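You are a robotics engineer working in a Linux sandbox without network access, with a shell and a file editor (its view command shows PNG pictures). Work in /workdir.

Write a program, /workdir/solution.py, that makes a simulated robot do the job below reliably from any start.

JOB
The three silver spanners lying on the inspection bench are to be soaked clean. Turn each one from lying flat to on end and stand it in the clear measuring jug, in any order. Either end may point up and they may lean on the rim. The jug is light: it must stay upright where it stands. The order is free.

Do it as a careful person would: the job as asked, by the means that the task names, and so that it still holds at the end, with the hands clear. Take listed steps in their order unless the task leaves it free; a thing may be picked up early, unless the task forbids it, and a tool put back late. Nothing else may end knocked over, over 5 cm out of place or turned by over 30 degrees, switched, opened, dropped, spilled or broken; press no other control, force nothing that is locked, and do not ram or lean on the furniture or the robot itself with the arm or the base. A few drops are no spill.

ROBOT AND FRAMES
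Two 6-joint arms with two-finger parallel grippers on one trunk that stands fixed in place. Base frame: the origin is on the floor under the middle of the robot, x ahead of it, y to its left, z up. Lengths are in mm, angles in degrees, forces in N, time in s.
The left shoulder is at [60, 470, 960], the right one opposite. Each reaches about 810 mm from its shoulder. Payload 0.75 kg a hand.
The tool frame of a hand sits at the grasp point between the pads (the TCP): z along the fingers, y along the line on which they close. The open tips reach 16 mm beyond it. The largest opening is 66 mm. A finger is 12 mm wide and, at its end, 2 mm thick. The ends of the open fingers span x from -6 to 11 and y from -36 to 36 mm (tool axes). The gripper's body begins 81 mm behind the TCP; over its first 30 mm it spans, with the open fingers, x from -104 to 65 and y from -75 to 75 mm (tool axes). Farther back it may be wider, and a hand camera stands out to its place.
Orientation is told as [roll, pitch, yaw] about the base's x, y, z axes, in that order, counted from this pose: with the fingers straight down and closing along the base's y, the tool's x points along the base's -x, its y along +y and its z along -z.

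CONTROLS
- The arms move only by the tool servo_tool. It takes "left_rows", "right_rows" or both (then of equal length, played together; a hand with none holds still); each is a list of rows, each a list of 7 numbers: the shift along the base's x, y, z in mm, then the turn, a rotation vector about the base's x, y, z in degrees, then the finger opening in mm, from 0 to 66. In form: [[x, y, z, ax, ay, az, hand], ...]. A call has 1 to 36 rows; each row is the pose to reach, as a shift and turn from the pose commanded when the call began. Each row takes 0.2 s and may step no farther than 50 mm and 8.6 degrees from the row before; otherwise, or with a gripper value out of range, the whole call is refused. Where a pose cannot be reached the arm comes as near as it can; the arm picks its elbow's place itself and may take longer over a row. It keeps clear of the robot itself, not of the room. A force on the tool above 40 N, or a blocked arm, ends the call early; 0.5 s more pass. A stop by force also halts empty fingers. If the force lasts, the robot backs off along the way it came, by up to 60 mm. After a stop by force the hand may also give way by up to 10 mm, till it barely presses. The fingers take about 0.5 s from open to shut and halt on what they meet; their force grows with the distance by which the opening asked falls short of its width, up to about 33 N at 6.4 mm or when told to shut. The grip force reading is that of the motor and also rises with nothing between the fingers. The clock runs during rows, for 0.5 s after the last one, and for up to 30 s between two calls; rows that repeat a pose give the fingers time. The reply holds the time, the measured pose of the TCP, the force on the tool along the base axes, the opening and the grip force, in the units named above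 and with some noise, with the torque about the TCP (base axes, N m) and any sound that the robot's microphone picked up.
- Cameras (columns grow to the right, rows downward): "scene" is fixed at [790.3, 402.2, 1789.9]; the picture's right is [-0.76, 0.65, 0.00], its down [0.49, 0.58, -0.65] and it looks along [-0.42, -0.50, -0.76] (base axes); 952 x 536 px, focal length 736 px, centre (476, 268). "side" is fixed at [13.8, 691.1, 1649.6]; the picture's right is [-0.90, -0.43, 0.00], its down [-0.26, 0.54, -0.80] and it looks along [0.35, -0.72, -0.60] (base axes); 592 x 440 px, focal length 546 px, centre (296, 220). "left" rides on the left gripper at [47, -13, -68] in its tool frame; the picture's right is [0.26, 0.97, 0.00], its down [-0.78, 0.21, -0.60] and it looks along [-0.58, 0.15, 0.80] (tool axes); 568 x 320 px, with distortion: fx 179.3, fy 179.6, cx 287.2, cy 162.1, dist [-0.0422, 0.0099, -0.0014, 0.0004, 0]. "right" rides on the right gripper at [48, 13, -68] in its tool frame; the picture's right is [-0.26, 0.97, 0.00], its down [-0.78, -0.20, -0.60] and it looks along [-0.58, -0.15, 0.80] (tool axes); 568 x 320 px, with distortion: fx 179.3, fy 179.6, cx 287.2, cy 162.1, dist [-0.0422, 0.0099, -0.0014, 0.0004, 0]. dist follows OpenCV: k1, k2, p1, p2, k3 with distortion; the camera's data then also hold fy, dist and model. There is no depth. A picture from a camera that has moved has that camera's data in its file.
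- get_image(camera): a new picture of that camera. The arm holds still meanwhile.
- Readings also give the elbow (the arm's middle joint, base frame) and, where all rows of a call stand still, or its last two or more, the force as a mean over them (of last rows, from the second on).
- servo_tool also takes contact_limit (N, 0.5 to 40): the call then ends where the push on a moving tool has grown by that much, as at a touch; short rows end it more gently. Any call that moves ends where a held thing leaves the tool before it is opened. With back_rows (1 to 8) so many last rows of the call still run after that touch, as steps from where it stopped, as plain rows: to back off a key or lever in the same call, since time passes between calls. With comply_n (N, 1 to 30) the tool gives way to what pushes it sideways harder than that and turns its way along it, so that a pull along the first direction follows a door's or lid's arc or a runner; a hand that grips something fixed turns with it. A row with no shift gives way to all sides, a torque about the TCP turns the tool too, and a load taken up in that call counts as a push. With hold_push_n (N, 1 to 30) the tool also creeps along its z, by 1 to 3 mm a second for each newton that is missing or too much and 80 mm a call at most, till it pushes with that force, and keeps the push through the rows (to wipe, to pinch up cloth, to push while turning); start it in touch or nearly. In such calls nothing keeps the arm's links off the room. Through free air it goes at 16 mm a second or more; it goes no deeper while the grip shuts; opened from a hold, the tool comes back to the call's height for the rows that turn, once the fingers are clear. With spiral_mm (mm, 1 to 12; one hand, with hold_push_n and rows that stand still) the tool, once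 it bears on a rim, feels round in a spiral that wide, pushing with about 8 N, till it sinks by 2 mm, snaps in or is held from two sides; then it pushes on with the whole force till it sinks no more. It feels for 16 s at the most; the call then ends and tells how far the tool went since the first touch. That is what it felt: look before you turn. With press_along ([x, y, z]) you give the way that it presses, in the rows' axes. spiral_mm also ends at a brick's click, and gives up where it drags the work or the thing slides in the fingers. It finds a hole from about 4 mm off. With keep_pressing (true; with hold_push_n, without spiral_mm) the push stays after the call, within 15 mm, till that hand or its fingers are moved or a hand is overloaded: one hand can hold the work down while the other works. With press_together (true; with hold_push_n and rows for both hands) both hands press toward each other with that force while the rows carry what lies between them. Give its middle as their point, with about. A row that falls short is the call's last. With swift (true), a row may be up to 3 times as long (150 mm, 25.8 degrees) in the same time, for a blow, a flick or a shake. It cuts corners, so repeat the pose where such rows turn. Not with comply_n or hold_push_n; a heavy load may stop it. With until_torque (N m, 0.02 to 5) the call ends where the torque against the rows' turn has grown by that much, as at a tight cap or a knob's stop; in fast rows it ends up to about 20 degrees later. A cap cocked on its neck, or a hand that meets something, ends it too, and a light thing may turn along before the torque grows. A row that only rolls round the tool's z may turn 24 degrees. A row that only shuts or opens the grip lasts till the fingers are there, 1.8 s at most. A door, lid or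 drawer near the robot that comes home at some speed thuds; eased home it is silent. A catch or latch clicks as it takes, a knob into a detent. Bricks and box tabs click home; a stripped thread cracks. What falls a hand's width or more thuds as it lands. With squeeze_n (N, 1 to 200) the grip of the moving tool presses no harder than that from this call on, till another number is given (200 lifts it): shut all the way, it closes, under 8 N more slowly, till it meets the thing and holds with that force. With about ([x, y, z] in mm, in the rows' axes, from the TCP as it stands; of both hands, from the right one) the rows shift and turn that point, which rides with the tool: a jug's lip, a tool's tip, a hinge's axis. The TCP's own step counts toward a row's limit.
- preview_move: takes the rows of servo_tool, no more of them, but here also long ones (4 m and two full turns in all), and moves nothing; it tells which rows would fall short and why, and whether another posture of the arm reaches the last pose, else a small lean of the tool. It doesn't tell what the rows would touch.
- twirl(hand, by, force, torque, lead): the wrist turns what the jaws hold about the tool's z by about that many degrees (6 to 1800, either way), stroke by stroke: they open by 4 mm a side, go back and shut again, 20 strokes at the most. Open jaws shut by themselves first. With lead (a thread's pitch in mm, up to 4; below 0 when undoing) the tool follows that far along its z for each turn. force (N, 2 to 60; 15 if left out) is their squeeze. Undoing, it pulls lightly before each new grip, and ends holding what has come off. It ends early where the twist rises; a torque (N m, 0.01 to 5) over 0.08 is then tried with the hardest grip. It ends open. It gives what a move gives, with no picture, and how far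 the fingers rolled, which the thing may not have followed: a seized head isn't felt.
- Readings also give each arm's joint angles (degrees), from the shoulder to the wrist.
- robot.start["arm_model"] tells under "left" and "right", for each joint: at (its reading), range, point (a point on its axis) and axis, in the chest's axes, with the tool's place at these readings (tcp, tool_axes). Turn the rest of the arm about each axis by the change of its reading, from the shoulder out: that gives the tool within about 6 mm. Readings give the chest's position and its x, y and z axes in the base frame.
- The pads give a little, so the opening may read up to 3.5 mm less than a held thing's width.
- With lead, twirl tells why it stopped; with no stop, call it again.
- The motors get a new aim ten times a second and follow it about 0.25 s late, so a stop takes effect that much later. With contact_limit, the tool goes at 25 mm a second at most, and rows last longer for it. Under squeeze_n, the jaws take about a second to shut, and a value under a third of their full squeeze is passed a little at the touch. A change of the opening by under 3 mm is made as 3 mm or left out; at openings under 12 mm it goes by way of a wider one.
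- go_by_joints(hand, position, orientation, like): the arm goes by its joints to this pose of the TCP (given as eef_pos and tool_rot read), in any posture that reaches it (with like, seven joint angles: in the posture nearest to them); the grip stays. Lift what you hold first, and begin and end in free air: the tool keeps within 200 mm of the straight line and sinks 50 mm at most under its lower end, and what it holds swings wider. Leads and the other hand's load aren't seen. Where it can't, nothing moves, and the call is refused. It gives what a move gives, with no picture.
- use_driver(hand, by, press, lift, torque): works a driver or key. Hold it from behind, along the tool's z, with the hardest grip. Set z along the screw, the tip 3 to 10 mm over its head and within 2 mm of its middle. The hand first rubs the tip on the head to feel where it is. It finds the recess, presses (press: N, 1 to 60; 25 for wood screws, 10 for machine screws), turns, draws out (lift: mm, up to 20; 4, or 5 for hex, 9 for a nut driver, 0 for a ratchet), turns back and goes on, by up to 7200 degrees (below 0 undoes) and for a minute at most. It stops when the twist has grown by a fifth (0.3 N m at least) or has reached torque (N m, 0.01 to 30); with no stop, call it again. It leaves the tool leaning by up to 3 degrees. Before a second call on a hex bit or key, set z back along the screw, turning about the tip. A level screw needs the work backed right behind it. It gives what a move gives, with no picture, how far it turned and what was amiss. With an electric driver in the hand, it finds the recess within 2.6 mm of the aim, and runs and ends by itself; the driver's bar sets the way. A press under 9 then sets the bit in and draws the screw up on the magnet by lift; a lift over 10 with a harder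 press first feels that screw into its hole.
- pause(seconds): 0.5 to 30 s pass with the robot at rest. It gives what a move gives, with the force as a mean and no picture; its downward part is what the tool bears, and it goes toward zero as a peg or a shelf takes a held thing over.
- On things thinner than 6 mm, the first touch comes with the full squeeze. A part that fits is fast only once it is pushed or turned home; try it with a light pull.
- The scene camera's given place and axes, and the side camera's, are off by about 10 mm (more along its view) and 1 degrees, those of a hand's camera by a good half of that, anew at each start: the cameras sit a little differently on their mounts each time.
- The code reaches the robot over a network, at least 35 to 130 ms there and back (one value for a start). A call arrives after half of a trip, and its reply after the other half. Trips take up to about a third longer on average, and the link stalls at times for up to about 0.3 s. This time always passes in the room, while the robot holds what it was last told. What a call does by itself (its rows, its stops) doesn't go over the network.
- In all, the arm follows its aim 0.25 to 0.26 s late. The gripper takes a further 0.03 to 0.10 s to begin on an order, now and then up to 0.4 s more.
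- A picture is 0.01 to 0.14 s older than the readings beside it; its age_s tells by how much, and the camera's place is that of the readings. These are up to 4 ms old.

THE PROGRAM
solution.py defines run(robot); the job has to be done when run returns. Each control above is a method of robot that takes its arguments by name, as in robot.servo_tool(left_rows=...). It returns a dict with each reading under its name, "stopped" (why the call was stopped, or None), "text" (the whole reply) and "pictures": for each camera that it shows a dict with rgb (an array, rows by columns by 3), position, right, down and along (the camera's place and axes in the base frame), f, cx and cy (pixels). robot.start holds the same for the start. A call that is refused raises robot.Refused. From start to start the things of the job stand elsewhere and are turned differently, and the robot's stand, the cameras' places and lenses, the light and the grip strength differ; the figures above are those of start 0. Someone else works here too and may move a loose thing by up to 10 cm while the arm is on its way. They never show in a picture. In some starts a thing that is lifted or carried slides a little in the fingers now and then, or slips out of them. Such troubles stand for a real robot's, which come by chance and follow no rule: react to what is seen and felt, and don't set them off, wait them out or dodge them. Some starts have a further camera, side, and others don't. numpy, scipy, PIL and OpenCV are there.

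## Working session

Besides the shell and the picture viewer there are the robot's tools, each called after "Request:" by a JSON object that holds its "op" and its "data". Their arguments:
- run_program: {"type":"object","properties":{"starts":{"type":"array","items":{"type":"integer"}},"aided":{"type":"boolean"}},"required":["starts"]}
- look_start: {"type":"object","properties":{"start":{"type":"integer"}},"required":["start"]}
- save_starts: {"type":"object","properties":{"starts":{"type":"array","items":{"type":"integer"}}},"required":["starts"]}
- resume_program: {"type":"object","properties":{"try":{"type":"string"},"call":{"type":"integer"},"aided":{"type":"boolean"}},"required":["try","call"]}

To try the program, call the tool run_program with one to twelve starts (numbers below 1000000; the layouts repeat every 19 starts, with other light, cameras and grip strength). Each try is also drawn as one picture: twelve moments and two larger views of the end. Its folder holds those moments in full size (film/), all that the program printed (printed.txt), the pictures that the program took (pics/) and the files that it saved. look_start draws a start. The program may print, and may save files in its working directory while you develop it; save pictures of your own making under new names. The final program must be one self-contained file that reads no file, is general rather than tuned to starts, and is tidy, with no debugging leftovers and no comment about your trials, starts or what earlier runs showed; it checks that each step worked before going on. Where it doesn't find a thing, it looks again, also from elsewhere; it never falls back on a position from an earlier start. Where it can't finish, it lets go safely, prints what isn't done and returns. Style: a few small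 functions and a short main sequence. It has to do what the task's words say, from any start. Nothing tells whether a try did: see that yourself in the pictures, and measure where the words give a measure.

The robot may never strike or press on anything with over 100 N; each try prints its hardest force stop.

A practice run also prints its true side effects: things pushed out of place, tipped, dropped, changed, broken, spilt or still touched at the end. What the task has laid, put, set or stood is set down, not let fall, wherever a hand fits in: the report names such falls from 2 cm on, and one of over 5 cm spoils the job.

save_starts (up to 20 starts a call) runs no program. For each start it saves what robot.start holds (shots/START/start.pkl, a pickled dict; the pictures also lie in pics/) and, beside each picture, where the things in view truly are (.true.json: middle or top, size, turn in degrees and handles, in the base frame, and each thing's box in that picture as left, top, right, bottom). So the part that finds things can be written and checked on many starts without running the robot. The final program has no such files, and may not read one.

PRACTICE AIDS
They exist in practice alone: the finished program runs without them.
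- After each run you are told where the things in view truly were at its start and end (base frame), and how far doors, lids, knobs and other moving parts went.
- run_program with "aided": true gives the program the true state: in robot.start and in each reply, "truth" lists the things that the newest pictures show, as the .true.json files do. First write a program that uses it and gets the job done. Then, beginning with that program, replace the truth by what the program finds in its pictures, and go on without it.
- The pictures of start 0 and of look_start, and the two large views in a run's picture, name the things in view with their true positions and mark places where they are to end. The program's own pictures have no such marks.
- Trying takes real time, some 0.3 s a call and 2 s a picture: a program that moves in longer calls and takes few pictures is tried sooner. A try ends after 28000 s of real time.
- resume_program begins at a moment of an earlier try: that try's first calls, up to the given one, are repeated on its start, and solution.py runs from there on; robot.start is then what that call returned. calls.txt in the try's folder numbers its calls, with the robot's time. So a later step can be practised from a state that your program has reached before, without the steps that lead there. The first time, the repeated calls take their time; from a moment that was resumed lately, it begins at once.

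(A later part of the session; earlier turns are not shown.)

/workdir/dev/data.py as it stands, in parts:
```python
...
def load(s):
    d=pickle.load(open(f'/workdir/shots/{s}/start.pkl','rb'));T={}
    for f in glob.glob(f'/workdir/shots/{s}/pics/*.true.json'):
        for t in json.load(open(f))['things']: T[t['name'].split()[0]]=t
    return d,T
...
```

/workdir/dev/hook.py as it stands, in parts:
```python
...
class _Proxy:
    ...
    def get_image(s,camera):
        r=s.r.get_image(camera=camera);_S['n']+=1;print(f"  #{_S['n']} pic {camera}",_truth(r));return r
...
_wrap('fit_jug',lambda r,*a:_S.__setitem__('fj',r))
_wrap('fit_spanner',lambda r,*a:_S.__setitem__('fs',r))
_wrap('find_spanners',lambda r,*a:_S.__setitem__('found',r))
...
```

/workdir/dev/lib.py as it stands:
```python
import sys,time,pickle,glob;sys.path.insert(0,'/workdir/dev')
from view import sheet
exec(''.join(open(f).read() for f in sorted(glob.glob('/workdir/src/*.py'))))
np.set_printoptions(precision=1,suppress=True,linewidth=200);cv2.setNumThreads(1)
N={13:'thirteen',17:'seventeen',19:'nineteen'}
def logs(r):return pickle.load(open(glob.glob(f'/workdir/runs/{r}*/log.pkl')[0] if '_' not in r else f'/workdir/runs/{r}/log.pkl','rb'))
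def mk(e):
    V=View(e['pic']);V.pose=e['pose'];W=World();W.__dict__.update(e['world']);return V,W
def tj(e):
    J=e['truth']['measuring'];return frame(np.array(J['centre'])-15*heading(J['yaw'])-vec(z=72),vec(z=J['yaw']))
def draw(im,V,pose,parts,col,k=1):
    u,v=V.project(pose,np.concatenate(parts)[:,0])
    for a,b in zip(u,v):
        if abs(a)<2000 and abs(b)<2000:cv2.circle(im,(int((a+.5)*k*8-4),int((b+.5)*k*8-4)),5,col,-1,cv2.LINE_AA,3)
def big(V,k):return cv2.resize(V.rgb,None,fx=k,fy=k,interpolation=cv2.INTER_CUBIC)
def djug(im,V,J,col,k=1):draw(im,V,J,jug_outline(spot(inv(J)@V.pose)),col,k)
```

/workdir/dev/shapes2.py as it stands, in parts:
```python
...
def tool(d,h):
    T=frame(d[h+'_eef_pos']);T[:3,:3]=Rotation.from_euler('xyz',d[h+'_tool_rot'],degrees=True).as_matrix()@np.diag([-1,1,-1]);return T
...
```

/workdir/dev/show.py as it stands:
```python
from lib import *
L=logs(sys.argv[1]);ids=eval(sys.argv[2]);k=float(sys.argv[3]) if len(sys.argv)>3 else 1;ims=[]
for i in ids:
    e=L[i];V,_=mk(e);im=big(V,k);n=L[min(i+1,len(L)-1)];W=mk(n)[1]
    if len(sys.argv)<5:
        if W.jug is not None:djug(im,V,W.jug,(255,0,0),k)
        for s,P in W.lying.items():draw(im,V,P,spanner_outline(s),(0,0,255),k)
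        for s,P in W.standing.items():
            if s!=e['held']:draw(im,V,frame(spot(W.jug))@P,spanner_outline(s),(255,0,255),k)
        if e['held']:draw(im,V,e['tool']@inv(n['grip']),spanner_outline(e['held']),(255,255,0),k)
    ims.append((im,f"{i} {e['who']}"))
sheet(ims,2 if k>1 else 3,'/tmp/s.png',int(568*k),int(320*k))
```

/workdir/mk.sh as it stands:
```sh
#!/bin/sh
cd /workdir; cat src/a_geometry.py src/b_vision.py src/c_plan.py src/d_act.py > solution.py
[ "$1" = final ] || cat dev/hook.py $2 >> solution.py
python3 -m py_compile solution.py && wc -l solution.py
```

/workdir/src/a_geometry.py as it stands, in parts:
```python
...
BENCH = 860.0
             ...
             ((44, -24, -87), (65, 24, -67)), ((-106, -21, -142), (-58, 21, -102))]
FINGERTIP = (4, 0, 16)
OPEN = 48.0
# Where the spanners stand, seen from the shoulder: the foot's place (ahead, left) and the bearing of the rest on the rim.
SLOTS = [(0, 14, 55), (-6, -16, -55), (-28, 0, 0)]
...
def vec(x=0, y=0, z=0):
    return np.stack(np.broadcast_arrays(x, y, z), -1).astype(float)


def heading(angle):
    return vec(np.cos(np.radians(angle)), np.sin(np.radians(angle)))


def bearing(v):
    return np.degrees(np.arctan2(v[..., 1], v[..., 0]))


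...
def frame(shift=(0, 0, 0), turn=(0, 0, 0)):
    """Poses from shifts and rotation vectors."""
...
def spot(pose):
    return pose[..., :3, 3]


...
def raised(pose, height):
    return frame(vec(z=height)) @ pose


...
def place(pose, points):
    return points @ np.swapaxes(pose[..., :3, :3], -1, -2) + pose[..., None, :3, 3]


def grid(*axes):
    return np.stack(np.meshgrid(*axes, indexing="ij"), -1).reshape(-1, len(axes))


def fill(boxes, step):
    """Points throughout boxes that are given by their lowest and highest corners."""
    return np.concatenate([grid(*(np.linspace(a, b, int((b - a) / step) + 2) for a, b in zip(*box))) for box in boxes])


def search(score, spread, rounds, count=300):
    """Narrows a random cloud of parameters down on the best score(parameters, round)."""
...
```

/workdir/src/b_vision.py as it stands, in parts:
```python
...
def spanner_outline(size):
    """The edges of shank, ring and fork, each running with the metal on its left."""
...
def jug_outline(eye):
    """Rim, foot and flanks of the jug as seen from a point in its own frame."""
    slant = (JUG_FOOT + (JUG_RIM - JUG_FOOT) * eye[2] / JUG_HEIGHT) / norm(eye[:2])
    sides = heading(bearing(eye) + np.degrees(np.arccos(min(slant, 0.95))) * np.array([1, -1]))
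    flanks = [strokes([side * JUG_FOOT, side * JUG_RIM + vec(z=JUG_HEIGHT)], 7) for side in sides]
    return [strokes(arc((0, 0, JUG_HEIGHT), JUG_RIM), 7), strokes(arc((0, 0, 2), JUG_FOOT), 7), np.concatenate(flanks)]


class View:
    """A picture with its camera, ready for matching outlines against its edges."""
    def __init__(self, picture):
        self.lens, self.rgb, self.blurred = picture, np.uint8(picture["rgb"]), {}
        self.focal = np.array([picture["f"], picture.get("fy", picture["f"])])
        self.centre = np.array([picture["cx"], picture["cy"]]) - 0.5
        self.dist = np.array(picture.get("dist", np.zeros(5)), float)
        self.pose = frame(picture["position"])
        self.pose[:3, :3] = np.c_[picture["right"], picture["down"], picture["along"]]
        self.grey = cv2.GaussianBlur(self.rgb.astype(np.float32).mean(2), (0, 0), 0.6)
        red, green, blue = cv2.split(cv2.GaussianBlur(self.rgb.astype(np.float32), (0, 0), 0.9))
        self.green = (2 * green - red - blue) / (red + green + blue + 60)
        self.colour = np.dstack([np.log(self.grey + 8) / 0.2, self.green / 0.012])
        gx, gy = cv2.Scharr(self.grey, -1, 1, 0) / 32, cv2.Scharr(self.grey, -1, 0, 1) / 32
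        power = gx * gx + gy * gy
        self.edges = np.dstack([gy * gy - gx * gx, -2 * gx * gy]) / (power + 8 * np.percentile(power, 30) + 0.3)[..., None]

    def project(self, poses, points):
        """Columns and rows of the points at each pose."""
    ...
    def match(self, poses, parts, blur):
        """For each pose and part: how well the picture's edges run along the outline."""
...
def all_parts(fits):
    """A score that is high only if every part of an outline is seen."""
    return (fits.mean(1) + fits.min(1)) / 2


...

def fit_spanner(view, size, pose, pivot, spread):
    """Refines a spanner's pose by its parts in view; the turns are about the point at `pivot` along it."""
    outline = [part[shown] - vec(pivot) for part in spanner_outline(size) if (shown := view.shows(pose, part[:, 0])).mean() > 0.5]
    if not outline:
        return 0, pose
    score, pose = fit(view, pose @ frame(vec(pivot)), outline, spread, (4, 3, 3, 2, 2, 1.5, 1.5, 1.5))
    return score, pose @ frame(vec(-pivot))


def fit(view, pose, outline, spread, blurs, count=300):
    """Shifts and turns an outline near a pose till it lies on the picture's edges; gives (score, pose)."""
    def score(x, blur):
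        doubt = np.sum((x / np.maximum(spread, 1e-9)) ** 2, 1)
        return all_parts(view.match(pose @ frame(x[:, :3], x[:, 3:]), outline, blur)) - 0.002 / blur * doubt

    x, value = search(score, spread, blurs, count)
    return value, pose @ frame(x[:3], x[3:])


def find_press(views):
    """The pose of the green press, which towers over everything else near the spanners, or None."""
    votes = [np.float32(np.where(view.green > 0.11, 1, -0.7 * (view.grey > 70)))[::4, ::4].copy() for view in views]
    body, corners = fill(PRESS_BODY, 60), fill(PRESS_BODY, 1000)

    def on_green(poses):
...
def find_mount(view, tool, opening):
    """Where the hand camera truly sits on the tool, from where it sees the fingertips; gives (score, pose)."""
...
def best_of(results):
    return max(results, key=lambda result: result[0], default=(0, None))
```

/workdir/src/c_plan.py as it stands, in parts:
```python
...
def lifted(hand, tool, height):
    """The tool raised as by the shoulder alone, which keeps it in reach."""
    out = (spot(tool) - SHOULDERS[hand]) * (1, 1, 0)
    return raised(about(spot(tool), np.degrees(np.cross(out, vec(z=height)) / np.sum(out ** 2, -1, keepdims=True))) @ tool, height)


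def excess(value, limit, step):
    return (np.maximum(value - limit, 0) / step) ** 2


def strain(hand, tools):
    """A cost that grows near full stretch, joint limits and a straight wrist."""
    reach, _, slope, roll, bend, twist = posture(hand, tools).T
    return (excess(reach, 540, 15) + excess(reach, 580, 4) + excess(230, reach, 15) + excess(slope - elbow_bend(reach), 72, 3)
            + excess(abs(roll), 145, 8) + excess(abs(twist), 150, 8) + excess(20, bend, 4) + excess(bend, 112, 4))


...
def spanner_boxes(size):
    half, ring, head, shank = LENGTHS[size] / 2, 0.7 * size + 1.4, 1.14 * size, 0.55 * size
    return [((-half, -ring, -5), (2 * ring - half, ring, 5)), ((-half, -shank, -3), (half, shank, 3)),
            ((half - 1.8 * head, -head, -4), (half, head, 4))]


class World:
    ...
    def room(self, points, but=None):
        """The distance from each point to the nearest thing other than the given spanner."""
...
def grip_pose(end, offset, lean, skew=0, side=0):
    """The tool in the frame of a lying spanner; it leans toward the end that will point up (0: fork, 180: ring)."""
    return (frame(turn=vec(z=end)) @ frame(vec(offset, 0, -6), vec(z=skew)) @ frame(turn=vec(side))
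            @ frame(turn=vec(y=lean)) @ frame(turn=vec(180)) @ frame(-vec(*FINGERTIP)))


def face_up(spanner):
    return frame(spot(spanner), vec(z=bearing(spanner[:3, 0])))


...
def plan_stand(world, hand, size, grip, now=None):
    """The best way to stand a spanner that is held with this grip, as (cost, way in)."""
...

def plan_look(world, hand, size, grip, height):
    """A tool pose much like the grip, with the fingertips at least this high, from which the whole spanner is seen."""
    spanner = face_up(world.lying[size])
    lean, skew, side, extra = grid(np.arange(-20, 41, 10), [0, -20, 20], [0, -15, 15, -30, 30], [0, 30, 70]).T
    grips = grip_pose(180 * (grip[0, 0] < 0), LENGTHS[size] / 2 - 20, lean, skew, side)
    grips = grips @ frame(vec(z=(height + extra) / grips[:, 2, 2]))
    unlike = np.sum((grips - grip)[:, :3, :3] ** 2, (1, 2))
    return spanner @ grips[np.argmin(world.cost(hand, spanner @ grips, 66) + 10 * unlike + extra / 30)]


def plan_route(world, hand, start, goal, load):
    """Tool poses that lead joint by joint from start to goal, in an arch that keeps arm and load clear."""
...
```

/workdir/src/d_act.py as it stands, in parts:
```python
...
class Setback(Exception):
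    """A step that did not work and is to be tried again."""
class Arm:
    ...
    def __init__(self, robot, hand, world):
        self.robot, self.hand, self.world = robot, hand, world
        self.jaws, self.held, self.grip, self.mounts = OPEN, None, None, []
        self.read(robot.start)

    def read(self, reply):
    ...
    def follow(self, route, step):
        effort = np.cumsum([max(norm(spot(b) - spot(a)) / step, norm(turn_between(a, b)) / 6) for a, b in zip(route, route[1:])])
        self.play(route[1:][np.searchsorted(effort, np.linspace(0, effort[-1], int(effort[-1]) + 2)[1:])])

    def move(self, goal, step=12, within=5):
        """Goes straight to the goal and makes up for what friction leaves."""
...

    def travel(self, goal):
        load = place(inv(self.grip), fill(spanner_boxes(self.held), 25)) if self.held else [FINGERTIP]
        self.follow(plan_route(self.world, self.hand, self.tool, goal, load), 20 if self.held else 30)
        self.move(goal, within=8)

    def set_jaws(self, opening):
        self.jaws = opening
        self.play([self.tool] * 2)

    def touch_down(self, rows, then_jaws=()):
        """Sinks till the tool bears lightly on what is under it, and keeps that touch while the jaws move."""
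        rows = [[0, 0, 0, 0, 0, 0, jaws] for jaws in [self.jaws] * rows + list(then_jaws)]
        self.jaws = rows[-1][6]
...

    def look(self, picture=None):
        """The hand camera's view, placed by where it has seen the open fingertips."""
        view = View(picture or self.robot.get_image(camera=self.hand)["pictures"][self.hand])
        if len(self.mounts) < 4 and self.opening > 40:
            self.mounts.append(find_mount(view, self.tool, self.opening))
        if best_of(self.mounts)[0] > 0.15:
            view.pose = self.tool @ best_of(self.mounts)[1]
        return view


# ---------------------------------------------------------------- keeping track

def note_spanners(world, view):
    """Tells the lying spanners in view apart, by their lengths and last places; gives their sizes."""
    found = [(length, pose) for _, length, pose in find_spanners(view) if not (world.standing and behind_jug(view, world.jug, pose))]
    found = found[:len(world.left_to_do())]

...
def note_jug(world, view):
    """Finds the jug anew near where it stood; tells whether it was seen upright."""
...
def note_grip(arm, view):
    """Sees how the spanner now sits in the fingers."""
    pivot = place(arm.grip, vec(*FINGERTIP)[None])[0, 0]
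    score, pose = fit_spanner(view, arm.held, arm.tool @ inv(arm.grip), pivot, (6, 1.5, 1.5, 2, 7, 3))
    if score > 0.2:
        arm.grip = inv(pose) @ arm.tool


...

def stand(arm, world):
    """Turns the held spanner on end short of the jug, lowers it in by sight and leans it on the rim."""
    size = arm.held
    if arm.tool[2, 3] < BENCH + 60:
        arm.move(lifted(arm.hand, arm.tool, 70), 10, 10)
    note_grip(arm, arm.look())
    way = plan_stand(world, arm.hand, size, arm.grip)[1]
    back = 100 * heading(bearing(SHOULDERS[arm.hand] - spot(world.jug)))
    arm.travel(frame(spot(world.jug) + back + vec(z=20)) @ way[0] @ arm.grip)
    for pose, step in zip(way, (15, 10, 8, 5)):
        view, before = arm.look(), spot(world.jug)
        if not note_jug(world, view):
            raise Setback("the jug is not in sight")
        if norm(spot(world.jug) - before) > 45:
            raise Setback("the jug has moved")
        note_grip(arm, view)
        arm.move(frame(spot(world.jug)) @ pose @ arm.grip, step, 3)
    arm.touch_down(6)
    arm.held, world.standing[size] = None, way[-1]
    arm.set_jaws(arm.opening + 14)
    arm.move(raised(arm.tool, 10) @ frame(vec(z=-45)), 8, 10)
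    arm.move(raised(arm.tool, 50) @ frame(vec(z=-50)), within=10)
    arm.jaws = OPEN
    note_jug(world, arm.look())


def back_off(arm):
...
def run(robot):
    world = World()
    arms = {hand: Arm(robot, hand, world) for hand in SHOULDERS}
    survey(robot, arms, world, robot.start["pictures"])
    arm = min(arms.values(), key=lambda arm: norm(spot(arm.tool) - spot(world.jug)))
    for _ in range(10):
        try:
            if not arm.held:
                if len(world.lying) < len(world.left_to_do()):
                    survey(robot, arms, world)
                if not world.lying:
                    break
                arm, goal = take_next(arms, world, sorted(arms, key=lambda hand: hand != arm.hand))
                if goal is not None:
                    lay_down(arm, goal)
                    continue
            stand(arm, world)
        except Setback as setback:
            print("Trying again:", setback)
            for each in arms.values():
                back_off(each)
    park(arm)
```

View /tmp/s.png

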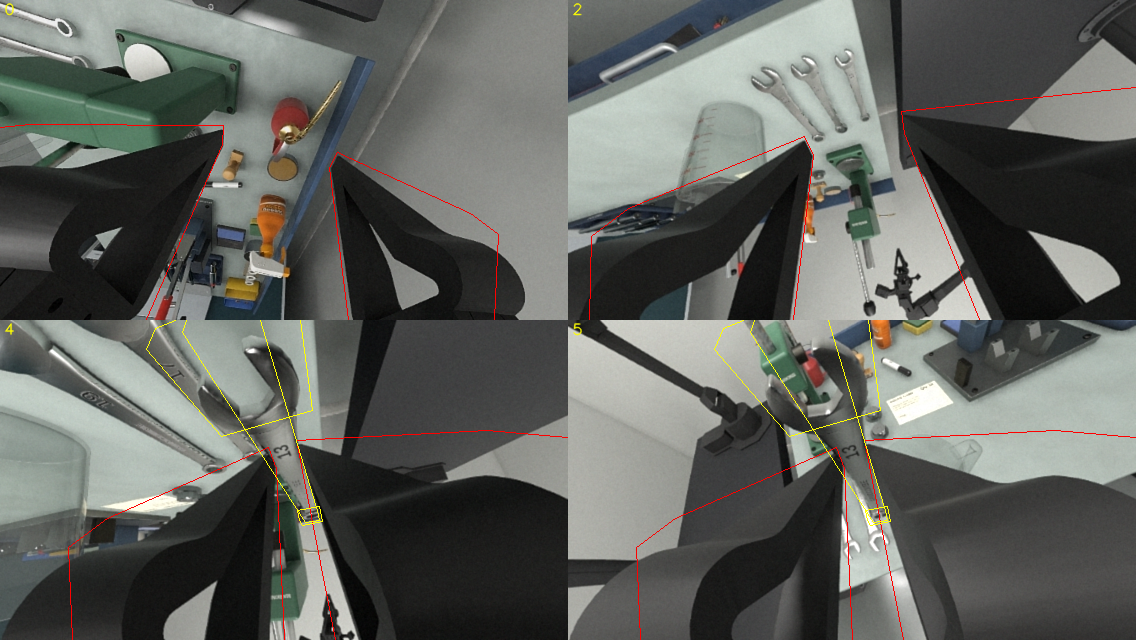

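```bash
cd /workdir; cat > dev/ed.py <<'E'
def sub(f,*pairs):
    import glob
    f=glob.glob(f'/workdir/src/{f}_*.py')[0] if len(f)==1 else f;s=open(f).read()
    for a,b in zip(pairs[::2],pairs[1::2]):
        assert s.count(a)==1,(s.count(a),a);s=s.replace(a,b)
    open(f,'w').write(s)
def func(f,name,new):
    import glob,re
    f=glob.glob(f'/workdir/src/{f}_*.py')[0];s=open(f).read()
    m=re.search(rf'^( *)def {name}\(',s,re.M);ind=m.group(1)
    e=re.search(r'\n+(?= {0,%d}\S)|\n*\Z'%len(ind),s[m.end():])
    open(f,'w').write(s[:m.start()]+new.strip('\n')+s[m.end()+e.start():] if new else s[:m.start()]+s[m.end()+e.end():])
E
cd dev; python3 - <<'E'
from ed import *
sub('a','FINGERTIP = (4, 0, 16)\n','FINGERTIP = (4, 0, 16)\nFINGER_SHADOW = np.array([(7, 0, 16), (-4, 0, 16), (-26, 0, -80), (15, 36, -38), (15, 66, -48), (-30, 120, -70)])\n')
sub('b','''        gx, gy = cv2.Scharr''','''        self.clear = np.ones(self.grey.shape, np.uint8)
        gx, gy = cv2.Scharr''')
func('b','shows','''
    def hide(self, pose, corners):
        """Leaves out what lies behind a convex body."""
        cv2.fillConvexPoly(self.clear, cv2.convexHull(np.int32(np.stack(self.project(pose, corners), 1))), 0)
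        self.edges, self.blurred = self.edges * cv2.erode(self.clear, None, iterations=2)[..., None], {}

    def shows(self, poses, points):
        return cv2.remap(self.clear, *self.project(poses.reshape(-1, 4, 4), points), cv2.INTER_NEAREST) > 0
''')
func('b','fit_spanner','''
def fit_spanner(view, size, pose, pivot, spread):
    """Refines a spanner's pose; the turns are about the point at `pivot` along it."""
    outline = [part - vec(pivot) for part in spanner_outline(size)]
    score, pose = fit(view, pose @ frame(vec(pivot)), outline, spread, (4, 3, 3, 2, 2, 1.5, 1.5, 1.5))
    return score, pose @ frame(vec(-pivot))
''')
func('b','fit','''
def fit(view, pose, outline, spread, blurs, count=300):
    """Shifts and turns an outline near a pose till its parts in view lie on the picture's edges; gives (score, pose)."""
    shown = [view.shows(pose, part[:, 0])[0] for part in outline]
    outline = [part[pieces] for part, pieces in zip(outline, shown) if pieces.mean() > 0.25]
    if not outline:
        return 0, pose

    def score(x, blur):
        doubt = np.sum((x / np.maximum(spread, 1e-9)) ** 2, 1)
        return all_parts(view.match(pose @ frame(x[:, :3], x[:, 3:]), outline, blur)) - 0.002 / blur * doubt

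    x, value = search(score, spread, blurs, count)
    return value * np.concatenate(shown).mean() ** 0.5, pose @ frame(x[:3], x[3:])
''')
func('c','plan_look','''
def unseen(arm, tools, pose, outline):
    """For each tool pose, the share of an outline that the hand camera would miss, if the thing lay a little off."""
    points = (np.concatenate(outline)[::3, :1] + grid([-20, 20], [-20, 20], [0])).reshape(-1, 3)
    return 1 - arm.view.shows(arm.view.pose @ inv(tools @ arm.mount) @ pose, points).mean(1)


def plan_look(world, arm, size, grip, height):
    """A tool pose much like the grip, with the fingertips at least this high, from which spanner and jug are seen."""
    spanner = face_up(world.lying[size])
    offset, lean, skew, side, extra = grid([40, 80], np.arange(-20, 41, 10), [0, -20, 20], [0, -15, 15, -30, 30], [0, 40]).T
    grips = grip_pose(180 * (grip[0, 0] < 0), offset, lean, skew, side)
    grips = grips @ frame(vec(z=(height + extra) / grips[:, 2, 2]))
    tools, unlike = spanner @ grips, np.sum((grips - grip)[:, :3, :3] ** 2, (1, 2))
    cost = (world.cost(arm.hand, tools, 66) + 4 * unlike + (lean / 20) ** 2 + extra / 30
            + 30 * unseen(arm, tools, spanner, spanner_outline(size)) + height / 30 * unseen(arm, tools, world.jug, jug_outline(vec(999))))
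    return tools[cost.argmin()]


def plan_jug_look(world, arm, tool):
    """A place near the jug for the tool, turned much as it is, from which the jug is seen past fingers and load."""
    back, aside, height, dip = grid(np.arange(40, 241, 25), np.arange(-180, 181, 30), np.arange(170, 351, 30), [0, 10, 20]).T
    ahead = bearing(tool[:3, 2])
    tools = frame(spot(world.jug) + vec(z=height), dip[:, None] * heading(ahead + 90)) @ frame(-spot(tool)) @ tool
    tools = frame(place(frame(turn=vec(z=ahead)), vec(-back, aside))) @ tools
    cost = (20 * unseen(arm, tools, world.jug, jug_outline(vec(999))) + norm(vec(back, aside, height - 100), axis=1) / 40
            + dip / 15 + excess(55, world.room(place(tools, arm.load())).min(1), 8))
    good = np.argsort(cost + strain(arm.hand, tools))[:100]
    return tools[good[np.argmin(cost[good] + world.cost(arm.hand, tools[good], 66))]]
''')
sub('d','''        self.jaws, self.held, self.grip, self.mounts = OPEN, None, None, []
''','''        self.jaws, self.held, self.grip = OPEN, None, None
        self.view, self.mount, self.mounts = None, None, []
''','''        load = place(inv(self.grip), fill(spanner_boxes(self.held), 25)) if self.held else [FINGERTIP]
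        self.follow(plan_route(self.world, self.hand, self.tool, goal, load)''','''        self.follow(plan_route(self.world, self.hand, self.tool, goal, self.load())''',
'''    def travel(self''','''    def load(self):
        """Points of what the hand holds, in the tool's frame."""
        return place(inv(self.grip), fill(spanner_boxes(self.held), 25)) if self.held else np.array([FINGERTIP])

    def travel(self''',"plan_look(world, hand,","plan_look(world, arm,","    if score > 0.2:\n        arm.grip","    if score > 2:\n        arm.grip")
func('d','look','''
    def look(self, picture=None):
        """The hand camera's view past fingers and load, placed by where it has seen the open fingertips."""
        self.view = view = View(picture or self.robot.get_image(camera=self.hand)["pictures"][self.hand])
        if len(self.mounts) < 4 and self.opening > 40:
            self.mounts.append(find_mount(view, self.tool, self.opening))
        self.mount = best_of(self.mounts + [(0.15, inv(self.tool) @ view.pose)])[1]
        view.pose = self.tool @ self.mount
        if self.held:
            note_grip(self, view)
            for box in spanner_boxes(self.held):
                view.hide(self.tool @ inv(self.grip), fill([box], 1000))
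        for side in (1, -1):
            view.hide(self.tool, (FINGER_SHADOW + vec(y=self.opening / 2)) * (1, side, 1))
        return view
''')
func('d','stand','''
def stand(arm, world):
    """Turns the held spanner on end beside the jug, lowers it in by sight and leans it on the rim."""
    size = arm.held
    if arm.tool[2, 3] < BENCH + 60:
        arm.move(lifted(arm.hand, arm.tool, 70), 10, 20)
    arm.look()
    entry, half, low, final = plan_stand(world, arm.hand, size, arm.grip)[1]
    arm.travel(plan_jug_look(world, arm, final @ arm.grip))
    before = spot(world.jug)
    if not note_jug(world, arm.look()):
        raise Setback("the jug is not in sight")
    if norm(spot(world.jug) - before) > 45:
        raise Setback("the jug has moved")
    arm.travel(frame(spot(world.jug)) @ entry @ arm.grip)
    for pose, step in ((entry, 10), (half, 10), (low, 8), (final, 5)):
        arm.move(frame(spot(world.jug)) @ pose @ arm.grip, step, 3)
        arm.look()
    arm.touch_down(6)
    arm.held, world.standing[size] = None, final
    arm.set_jaws(arm.opening + 14)
    arm.move(raised(arm.tool, 10) @ frame(vec(z=-45)), 8, 20)
    arm.move(raised(arm.tool, 50) @ frame(vec(z=-50)), within=20)
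    arm.set_jaws(OPEN)
    note_jug(world, arm.look())
''')
sub('d','for _ in range(10):','for _ in range(6):')
E
cd ..; ./mk.sh
```

```text
865 solution.py
```

Request:
{"op": "run_program", "data": {"starts": [9], "aided": true}}

```text
start 9: the program ran to its end; ended at 214 s after 135 calls; force stops 0; side effects: none; picture: runs/014_start9/film.png
truly, at the start (base frame, mm): nineteen millimetre spanner middle [390.0, -50.0, 865.0], turned -90.0 degrees; measuring jug middle [515.0, -90.0, 932.0], turned 0.0 degrees; seventeen millimetre spanner middle [330.0, -50.0, 865.0], turned -90.0 degrees; thirteen millimetre spanner middle [270.0, -50.0, 864.0], turned -90.0 degrees; press lever middle [402.0, 256.0, 1180.0], turned to -0.0 degrees (shut 0.0, open 100.0); oil can middle [360.0, 500.0, 953.0], turned -15.0 degrees; press ram middle [360.0, 200.0, 1052.0], slid to -0.0 (shut 0.0, open 60.0); oil pad tin middle [535.0, 510.0, 870.0], turned -90.0 degrees; rubber stamp middle [550.0, 380.0, 899.0], turned -10.0 degrees; degreaser spray bottle trigger middle [680.0, 551.0, 1040.0], turned to -0.0 degrees (shut 0.0, open 20.0); steel end plug middle [495.0, 265.0, 871.0], turned 50.0 degrees
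truly, at the end (base frame, mm): nineteen millimetre spanner middle [390.0, -50.0, 865.0], turned -90.0 degrees; measuring jug middle [522.0, -105.0, 932.0], turned -7.0 degrees; seventeen millimetre spanner middle [528.0, -109.0, 952.0], turned 27.0 degrees; thirteen millimetre spanner middle [520.0, -76.0, 946.0], turned -132.0 degrees; press lever middle [402.0, 256.0, 1180.0], turned to -0.0 degrees (shut 0.0, open 100.0); oil can middle [360.0, 500.0, 953.0], turned -15.0 degrees; press ram middle [360.0, 200.0, 1052.0], slid to -0.0 (shut 0.0, open 60.0); oil pad tin middle [535.0, 510.0, 870.0], turned -90.0 degrees; rubber stamp middle [550.0, 380.0, 899.0], turned -10.0 degrees; degreaser spray bottle trigger middle [680.0, 551.0, 1040.0], turned to -0.0 degrees (shut 0.0, open 20.0); steel end plug middle [495.0, 265.0, 871.0], turned 50.0 degrees
truly, parts that move: press lever turns from 0 (shut) to 100 (open) degrees: -0 at the start, -0 to -0 on the way, -0 at the end; press ram slides from 0 (shut) to 60 (open) mm: -0 at the start, -0 to -0 on the way, -0 at the end; degreaser spray bottle trigger turns from 0 (shut) to 20 (open) degrees: -0 at the start, -0 to -0 on the way, -0 at the end
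```

```bash
cd /workdir; grep -v -e " pic right *$" -e note_grip runs/014_start9/out.txt | cut -c1-200 | sed -n '5,75p'
```

```text
  #1 13s take_next/travel r n18 d[ -44   12 -126   -3  -19   90   48] p[ 208 -134 1069] F[ -1 -12  -4] o48.1  
  #2 13s travel/move r n1 d[ 3  8 -3  1 -1  0 48] p[ 212 -125 1066] F[ -2 -12  -3] o48.1  
look: view 2 right q[441.  72.  48. -11.  75. -17.] mount 0.41 [ 42.8  10.3 -61.7] (0.3s)
note_jug: True [ 1.9 15.7 14.5] yaw -24 score 0.28 tilt [-3.2 -0.7] (0.1s)
note_spanners: 1.10/211 1.04/178 0.69/223 -> 17:[3.4 9.4 9.2] y-89 13:[5.8 7.3 4.8] y-89 19:[ 4.4 13.8  7.4] y-88 (0.8s)
plan_pick: right 13 tip[29.8  0.  -6. ] lean28 az0 side0  (1.6s)
  #4 18s take_next/travel r n5 d[  67  -21 -127   10   15    3   48] p[ 278 -142  945] F[0 0 6] o48.1  
  #5 19s travel/move r n1 d[ 0 -4 -6  0  1  0 48] p[ 279 -146  938] F[0 1 6] o48.1   [thirt [271 -54 864] y-90 t1 z-2]
  #6 pic right  [thirt [274 -69 864] y-90 t1 z-2]
look: view 3 right q[375.  49.  64.  18.  50. -52.] mount 0.39 [ 42.4  10.1 -61.6] (0.3s)
note_jug: False [ 1.9 15.7 14.5] yaw -24 score 0.14 tilt [-4.7  4.1] (0.3s)
note_spanners: 0.66/209 -> 17:[-7.  -4.   8.9] y-91 (0.7s)
Trying again: the spanner is not where it was
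  #7 21s back_off/set_jaws l n2 d[ 0  0  0  0  0  0 48] p[ 301  470 1191] F[1 1 1] o48.1   [thirt [ 283 -113  864] y-90 t1 z-2]
  #8 22s back_off/set_jaws r n2 d[ 0  0  0  0  0  0 48] p[ 279 -146  937] F[-1  0  6] o48.1  
  #9 24s back_off/move r n6 d[ 0  0 60  7 -5  0 48] p[ 279 -146  983] F[8 7 0] o48.1  
  #10 25s back_off/move r n2 d[-1  0 14  2 -1  0 48] p[ 277 -147  994] F[ 3  5 -4] o48.1  
  #11 pic scene 
  #13 pic left 
  #14 pic side 
look: view 4 left q[495.  -0.  29.   0. 116.   0.] mount 0.45 [ 55.6 -10.5 -71.3] (0.3s)
look: view 5 right q[374.  48.  56.  20.  51. -53.] mount 0.39 [ 41.8   9.7 -60.6] (0.3s)
note_spanners: 1.02/201 1.02/218 0.75/171 -> 17:[-4.8 -3.1  1. ] y-91 19:[-5.8 -2.2  1. ] y-91 13:[-3.7 -3.8  2. ] y-90 (0.8s)
plan_pick: right 13 tip[-47.2   0.   -6. ] lean20 az180 side0  (2.6s)
  #15 36s take_next/travel r n28 d[ -61   83   71   22   29 -156   48] p[ 218  -64 1078] F[ -2 -17  -7] o48.1  
  #16 37s travel/move r n1 d[ -1   0 -12   3  -1   0  48] p[ 217  -58 1054] F[ 6 20  5] o48.1  
  #17 38s travel/move r n2 d[-1 -6 12  2 -1  0 48] p[ 216  -63 1067] F[ 4 20  6] o48.1  
look: view 6 right q[524.  77.  56. -18.  94. 148.] (0.0s)
note_jug: True [ 2.2 12.6 13.2] yaw 38 score 0.25 tilt [-3.9 -0.8] (0.4s)
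note_spanners: 0.87/179 -> 13:[8.1 9.9 8.9] y-87 (0.7s)
plan_pick: right 13 tip[-47.2   0.   -6. ] lean20 az180 side0  (1.9s)
  #19 43s take_next/travel r n5 d[  72   36 -124    7   17  -15   48] p[285 -34 955] F[ -6 -12  -1] o48.1  
  #20 44s travel/move r n2 d[  3   7 -13  -1   1   0  48] p[287 -26 941] F[ -8 -17  -2] o48.1  
look: view 7 right q[530.  63.  70.   0.  81. 150.] (0.0s)
note_jug: False [ 2.2 12.6 13.2] yaw 38 score 0.09 tilt [ 8.  -0.7] (0.2s)
note_spanners:  ->  (0.8s)
Trying again: the spanner is not where it was
  #22 46s back_off/set_jaws l n2 d[ 0  0  0  0  0  0 48] p[ 301  470 1191] F[0 0 0] o48.1  
  #23 47s back_off/set_jaws r n2 d[ 0  0  0  0  0  0 48] p[288 -26 941] F[ -7 -14  -2] o48.1  
  #24 49s back_off/move r n6 d[ 0  0 60  6 -3  0 48] p[288 -24 980] F[ 0  2 -8] o48.1  
  #25 50s back_off/move r n2 d[-1 -1 21  2 -1  0 48] p[ 288  -24 1003] F[ 4  8 -3] o48.1  
  #26 pic scene 
  #28 pic left 
  #29 pic side 
look: view 8 left q[494.  -0.  29.   0. 116.   0.] (0.3s)
look: view 9 right q[534.  63.  63.   0.  81. 151.] (0.0s)
note_spanners: 1.00/216 0.95/202 0.73/172 -> 19:[-6.4 -2.4  1. ] y-91 17:[-4.4 -4.4  1. ] y-91 13:[-4.  -1.7  2. ] y-90 (0.9s)
plan_pick: right 13 tip[-47.2   0.   -6. ] lean20 az180 side0  (2.5s)
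  #30 56s take_next/travel r n5 d[-72 -37  63 -14 -15  15  48] p[ 219  -57 1073] F[ 4 15  2] o48.1  
  #31 57s travel/move r n1 d[-3 -5 -7 -1  0 -1 48] p[ 216  -63 1068] F[ 5 19  5] o48.1  
look: view 10 right q[526.  77.  56. -18.  95. 147.] (0.0s)
note_jug: True [ 2.2 12.9 12.7] yaw 34 score 0.25 tilt [-3.8 -1. ] (0.1s)
note_spanners: 0.89/178 -> 13:[ 9.  10.1  7.2] y-88 (0.8s)
plan_pick: right 13 tip[-47.2   0.   -6. ] lean20 az180 side0  (2.2s)
  #33 62s take_next/travel r n6 d[  73   36 -126    7   17  -16   48] p[286 -34 957] F[0 0 5] o48.1  
  #34 63s travel/move r n2 d[  2   7 -16  -1   1   0  48] p[288 -27 937] F[-10 -17  -3] o48.1  
look: view 11 right q[528.  63.  70.   0.  80. 151.] (0.0s)
note_jug: False [ 2.2 12.9 12.7] yaw 34 score 0.09 tilt [5.1 4.7] (0.2s)
note_spanners:  ->  (0.8s)
Trying again: the spanner is not where it was
  #36 65s back_off/set_jaws l n2 d[ 0  0  0  0  0  0 48] p[ 301  470 1191] F[0 0 0] o48.1  
  #37 66s back_off/set_jaws r n2 d[ 0  0  0  0  0  0 48] p[288 -27 937] F[ -8 -13  -2] o48.1  
  #38 68s back_off/move r n6 d[ 0  0 60  6 -3  0 48] p[289 -24 976] F[ 2  5 -5] o48.1  
  #39 69s back_off/move r n2 d[-1 -2 21  2 -2  0 48] p[ 289  -26 1002] F[10 19  4] o48.1  
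  #40 pic scene 
  #42 pic left 
  #43 pic side 
look: view 12 left q[494.  -0.  29.   0. 116.   0.] (0.2s)
look: view 13 right q[532.  63.  63.   0.  81. 151.] (0.0s)
note_spanners: 0.98/215 0.93/198 0.82/171 -> 19:[-5.1 -1.   1. ] y-92 17:[-4.6 -4.3  1. ] y-90 13:[-3.7 -2.9  2. ] y-91 (0.5s)
plan_pick: right 13 tip[-47.2   0.   -6. ] lean20 az180 side0  (1.5s)
```

```bash
cd /workdir; grep -v -e " pic right *$" runs/014_start9/out.txt | cut -c1-200 | awk '/grasp\/touch/{f=1} f' | grep -v -e 'travel/move' -e 'grasp/move' | sed 's/(.\..s)//' | head -100; python3 dev/show.py 014 3,6,7,15,16,17,18,19,20,21,22,24 1
```

```text
  #67 104s grasp/touch_down r n17 d[0 0 0 0 0 0 0] p[292 -58 876] F[5 5 8] o11.9   [thirt [ 291 -115  864] y-90 t1 z-2]
  #68 107s stand/move r n7 d[ 0  0 70  7 -4  0  0] p[287 -58 923] F[ 8 17 -3] o11.9   [thirt [ 287 -113  906] y-90 t6 z32]
  #69 108s stand/move r n3 d[ 4 -1 23  2 -2  0  0] p[289 -58 944] F[ 2  8 -6] o11.9   [thirt [ 290 -112  925] y-89 t9 z48]
note_grip: 0.17 tip[-47.3  -0.   -6. ] lean20 az180 side0 
look: view 20 right q[535.  65.  71. -10.  91. 155.] 
plan_stand: 3.4 foot[-3. 12.] lean18 az22 tool36 q[522.  33.  70.  48.  48. 117.] entry[517.  27.  55.  62.  52. 111.] centre [501.6 -58.9 949.1] 
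  #71 112s stand/travel r n15 d[  56 -158  219   66    0  -14    0] p[ 354 -213 1175] F[12  5  6] o11.9   [thirt [ 349 -214 1127] y-130 t75 z180]
note_grip: 0.18 tip[-47.3  -0.   -6. ] lean20 az180 side0 
look: view 21 right q[423.  21.  40.  46.  67. 121.] 
note_jug: True [ 4.5 -6.3 -6.1] yaw -8 score 0.26 tilt [-3.2  1.6] 
  #74 116s stand/travel r n12 d[149 106   1  16  -9   0   0] p[ 488 -114 1169] F[-13  -8  -4] o11.9   [thirt [ 495 -103 1124] y92 t93 z176]
  #76 118s stand/move r n1 d[-2  0  0  0  0  0  0] p[ 494 -110 1165] F[-12  -5  -5] o11.9   [thirt [ 500  -99 1120] y119 t92 z172]
note_grip: 0.17 tip[-47.3  -0.   -6. ] lean20 az180 side0 
look: view 22 right q[506.  25.  57.  65.  53. 105.] 
  #78 121s stand/move r n10 d[ 10  19 -89  -8   4   0   0] p[ 504  -92 1079] F[-3 -3  2] o11.9   [thirt [ 507  -87 1032] y-139 t84 z84]
  #79 122s stand/move r n1 d[ 0  1 -3 -1  0  0  0] p[ 505  -90 1076] F[ 0 -1  2] o11.9   [thirt [ 507  -86 1029] y-135 t83 z81]
note_grip: 0.22 tip[-47.3  -0.   -6. ] lean20 az180 side0 
look: view 23 right q[501.  28.  65.  59.  50. 106.] 
  #81 124s stand/move r n8 d[  2  22 -59  -5   3   0   0] p[ 504  -70 1013] F[-12  -8   0] o11.9   [thirt [504 -70 965] y-129 t78 z18]
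  #82 125s stand/move r n1 d[3 2 4 0 0 0 0] p[ 508  -68 1016] F[-16  -9  -2] o11.9   [thirt [507 -68 969] y-129 t78 z21]
note_grip: 0.22 tip[-47.3  -0.   -6. ] lean20 az180 side0 
look: view 24 right q[505.  30.  70.  56.  47. 108.] 
  #84 127s stand/move r n5 d[  3   7 -24  -3   2   0   0] p[511 -62 996] F[-14  -9  -1] o11.9   [thirt [509 -64 948] y-127 t74 z2]
  #85 127s stand/move r n1 d[-1  1 -3  0  0  0  0] p[511 -61 996] F[-8 -5  2] o11.9  
  #86 128s stand/move r n1 d[ 0  0 -3  0  0  0  0] p[510 -60 995] F[-12  -6   2] o11.9   [thirt [508 -63 948] y-124 t74 z2]
  #87 129s stand/move r n1 d[ 0 -1 -3  0  0  0  0] p[511 -60 995] F[-7 -4  4] o11.9  
note_grip: 0.22 tip[-47.3  -0.   -6. ] lean20 az180 side0 
look: view 25 right q[514.  31.  72.  51.  47. 111.] 
  #89 131s stand/touch_down r n6 d[0 0 0 0 0 0 0] p[511 -59 995] F[-1 -1  6] o11.7  
  #90 132s stand/set_jaws r n2 d[ 0  0  0  0  0  0 26] p[510 -60 987] F[0 1 3] o25.7   [thirt [510 -60 946] y-125 t69 z2]
  #91 134s stand/move r n7 d[ -7 -35  38   0   0   0  26] p[ 505  -91 1002] F[17 10 -1] o25.7   [measu [ 522 -105  932] y-7 t0 z0] [thirt [521 -76 946] y-133 t69 z2]
  #92 135s stand/move r n3 d[-2 -3 23  1 -2  0 26] p[ 503  -95 1024] F[17 10  0] o25.7  
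  #93 137s stand/move r n8 d[ -8 -39  81   0   0   0  26] p[ 497 -132 1103] F[ 0  2 -8] o25.7  
  #94 139s stand/set_jaws r n2 d[ 0  0  0  0  0  0 48] p[ 497 -132 1107] F[-1  0 -7] o47.7  
look: view 26 right q[522.  24.  59.  46.  64. 120.] 
note_jug: False [-2.6  6.8 -6.1] yaw -8 score 0.21 tilt [-5.2  3.1] 
plan_pick: right 17 tip[34.3  0.  -6. ] lean28 az0 side0  
  #96 149s take_next/travel r n36 d[-211  -49  -41   11   80 -123   48] p[ 287 -180 1079] F[ 9 10  3] o47.7  
  #97 149s take_next/travel r n1 d[-3 -3  0 -2 -2  5 48] p[ 284 -184 1080] F[10 10  4] o47.7  
look: view 27 right q[423.  52.  45.   0.  72. -59.] 
note_jug: True [-1.4  8.5 10.2] yaw -12 score 0.31 tilt [-3.4  0.5] 
note_spanners: 1.20/206 0.62/215 -> 17:[ 4.  -1.8  7.2] y-89 19:[ 5.1  6.1 -3.9] y-85 
plan_pick: right 17 tip[34.3  0.  -6. ] lean28 az0 side0  
  #100 154s take_next/travel r n5 d[  54   44 -123   -2   15  -19   48] p[ 328 -147  949] F[-9 -9 -1] o47.7  
look: view 28 right q[441.  47.  66.   8.  63. -46.] 
note_jug: False [-1.4  8.5 10.2] yaw -12 score 0.13 tilt [-4.2 -1.5] 
note_spanners: 0.97/201 -> 17:[ 1.1  2.3 -3.4] y-88 
plan_pick: right 17 tip[34.3  0.  -6. ] lean28 az0 side0  
  #105 166s grasp/touch_down r n17 d[0 0 0 0 0 0 0] p[334 -86 876] F[ 0 -2  9] o18.7   [seven [337 -49 865] y-89 t1 z-2]
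  #106 168s stand/move r n7 d[ 0  0 70  7 -5  0  0] p[332 -86 924] F[10 12 -5] o18.7   [seven [335 -48 915] y-88 t6 z40]
  #107 169s stand/move r n3 d[ 3  0 22  2 -2  0  0] p[335 -87 942] F[ 1  4 -9] o18.7   [seven [339 -49 936] y-89 t9 z56]
note_grip: 0.17 tip[34.3 -0.  -6. ] lean28 az-0 side0 
look: view 29 right q[401.  46.  69.  35.  38. -70.] 
plan_stand: 3.1 foot[ -8. -19.] lean17 az-19 tool-38 q[ 534.   47.   69.  -39.   54. -126.] entry[ 534.   53.   53.  -50.   58. -122.] centre [ 541.4 -112.3  962.4] 
  #109 174s stand/travel r n21 d[  87 -191  128  -66  -61   77    0] p[ 423 -274 1082] F[-2 -1 -6] o18.7   [seven [ 424 -282 1037] y16 t69 z80]
note_grip: 0.18 tip[34.3 -0.  -6. ] lean28 az-0 side0 
look: view 30 right q[ 386.   40.   50.  -37.   49. -131.] 
note_jug: True [-10.    6.3   0.6] yaw 63 score 0.23 tilt [-2.4  1.6] 
  #112 180s stand/travel r n17 d[ 58 170 106   7 -17   1   0] p[ 480 -109 1177] F[ -9 -15  -9] o18.7   [seven [ 500 -115 1133] y-81 t90 z172]
  #114 182s stand/move r n1 d[ 1 -2 -1  0  0 -1  0] p[ 482 -108 1176] F[-2 -1  2] o18.7   [seven [ 502 -115 1132] y-38 t90 z171]
note_grip: 0.14 tip[34.3 -0.  -6. ] lean28 az-0 side0 
look: view 31 right q[ 523.   54.   54.  -51.   57. -119.] 
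  #116 185s stand/move r n10 d[ 20   7 -92  -3   9   0   0] p[ 501 -102 1086] F[-6 -5  0] o18.7   [seven [ 514 -111 1041] y16 t81 z80]
note_grip: 0.15 tip[34.3 -0.  -6. ] lean28 az-0 side0 
look: view 32 right q[ 515.   52.   62.  -46.   55. -119.] 
  #118 187s stand/move r n9 d[ 24  -3 -60  -2   5   0   0] p[ 524 -107 1025] F[-9 -9 -1] o18.7   [seven [ 533 -117  979] y19 t76 z19]
note_grip: 0.17 tip[34.3 -0.  -6. ] lean28 az-0 side0 
look: view 33 right q[ 514.   48.   67.  -44.   51. -120.] 
  #120 189s stand/move r n5 d[  8   5 -22  -1   3   0   0] p[ 534 -104 1006] F[-12 -14  -1] o18.7   [seven [ 540 -114  961] y16 t72 z3]
  #121 190s stand/move r n1 d[-2  1 -4  0  1  0  0] p[ 535 -103 1006] F[-4 -5  4] o18.7  
  #122 190s stand/move r n1 d[-2  0 -4  0  0  0  0] p[ 535 -103 1006] F[-2 -6  5] o18.7  
  #123 191s stand/move r n1 d[-2  1 -4  0  0  0  0] p[ 533 -103 1006] F[-5 -8  4] o18.7   [seven [ 539 -113  961] y17 t71 z3]
  #124 192s stand/move r n1 d[-1  1 -3  0  0  0  0] p[ 534 -102 1006] F[ 1  0 10] o18.7  
note_grip: 0.15 tip[34.3 -0.  -6. ] lean28 az-0 side0 
look: view 34 right q[ 525.   48.   69.  -40.   53. -124.] 
  #126 194s stand/touch_down r n6 d[0 0 0 0 0 0 0] p[ 533 -102 1005] F[-1 -6  7] o18.7  
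  #127 195s stand/set_jaws r n2 d[ 0  0  0  0  0  0 33] p[ 529 -100  996] F[1 0 4] o32.8   [seven [ 528 -109  952] y27 t58 z2]
  #128 197s stand/move r n7 d[-31  -1  42   0   0   0  33] p[ 501  -99 1014] F[10 12 -1] o32.8  
  #129 198s stand/move r n4 d[-3 -2 24  2 -1  0 33] p[ 496 -101 1034] F[ 3  3 -6] o32.8  
  #130 201s stand/move r n8 d[-35   0  86   0   0   0  33] p[ 465  -98 1122] F[ 1  1 -8] o32.8  
  #131 202s stand/set_jaws r n2 d[ 0  0  0  0  0  0 48] p[ 464  -97 1123] F[ 3  3 -5] o47.7  
look: view 35 right q[ 549.   54.   56.  -35.   73. -132.] 
note_jug: False [-10.    6.3   0.6] yaw 63 score 0.17 tilt [ 3.1 -3. ] 
  #133 211s park/travel r n36 d[-313 -484  -47  -60   25  136   48] p[ 149 -589 1103] F[ 7 -4  6] o47.7  
  #134 212s park/travel r n6 d[-44  30 -25   5  -5 -34  48] p[ 105 -559 1077] F[ 3 -5  6] o47.7  
```

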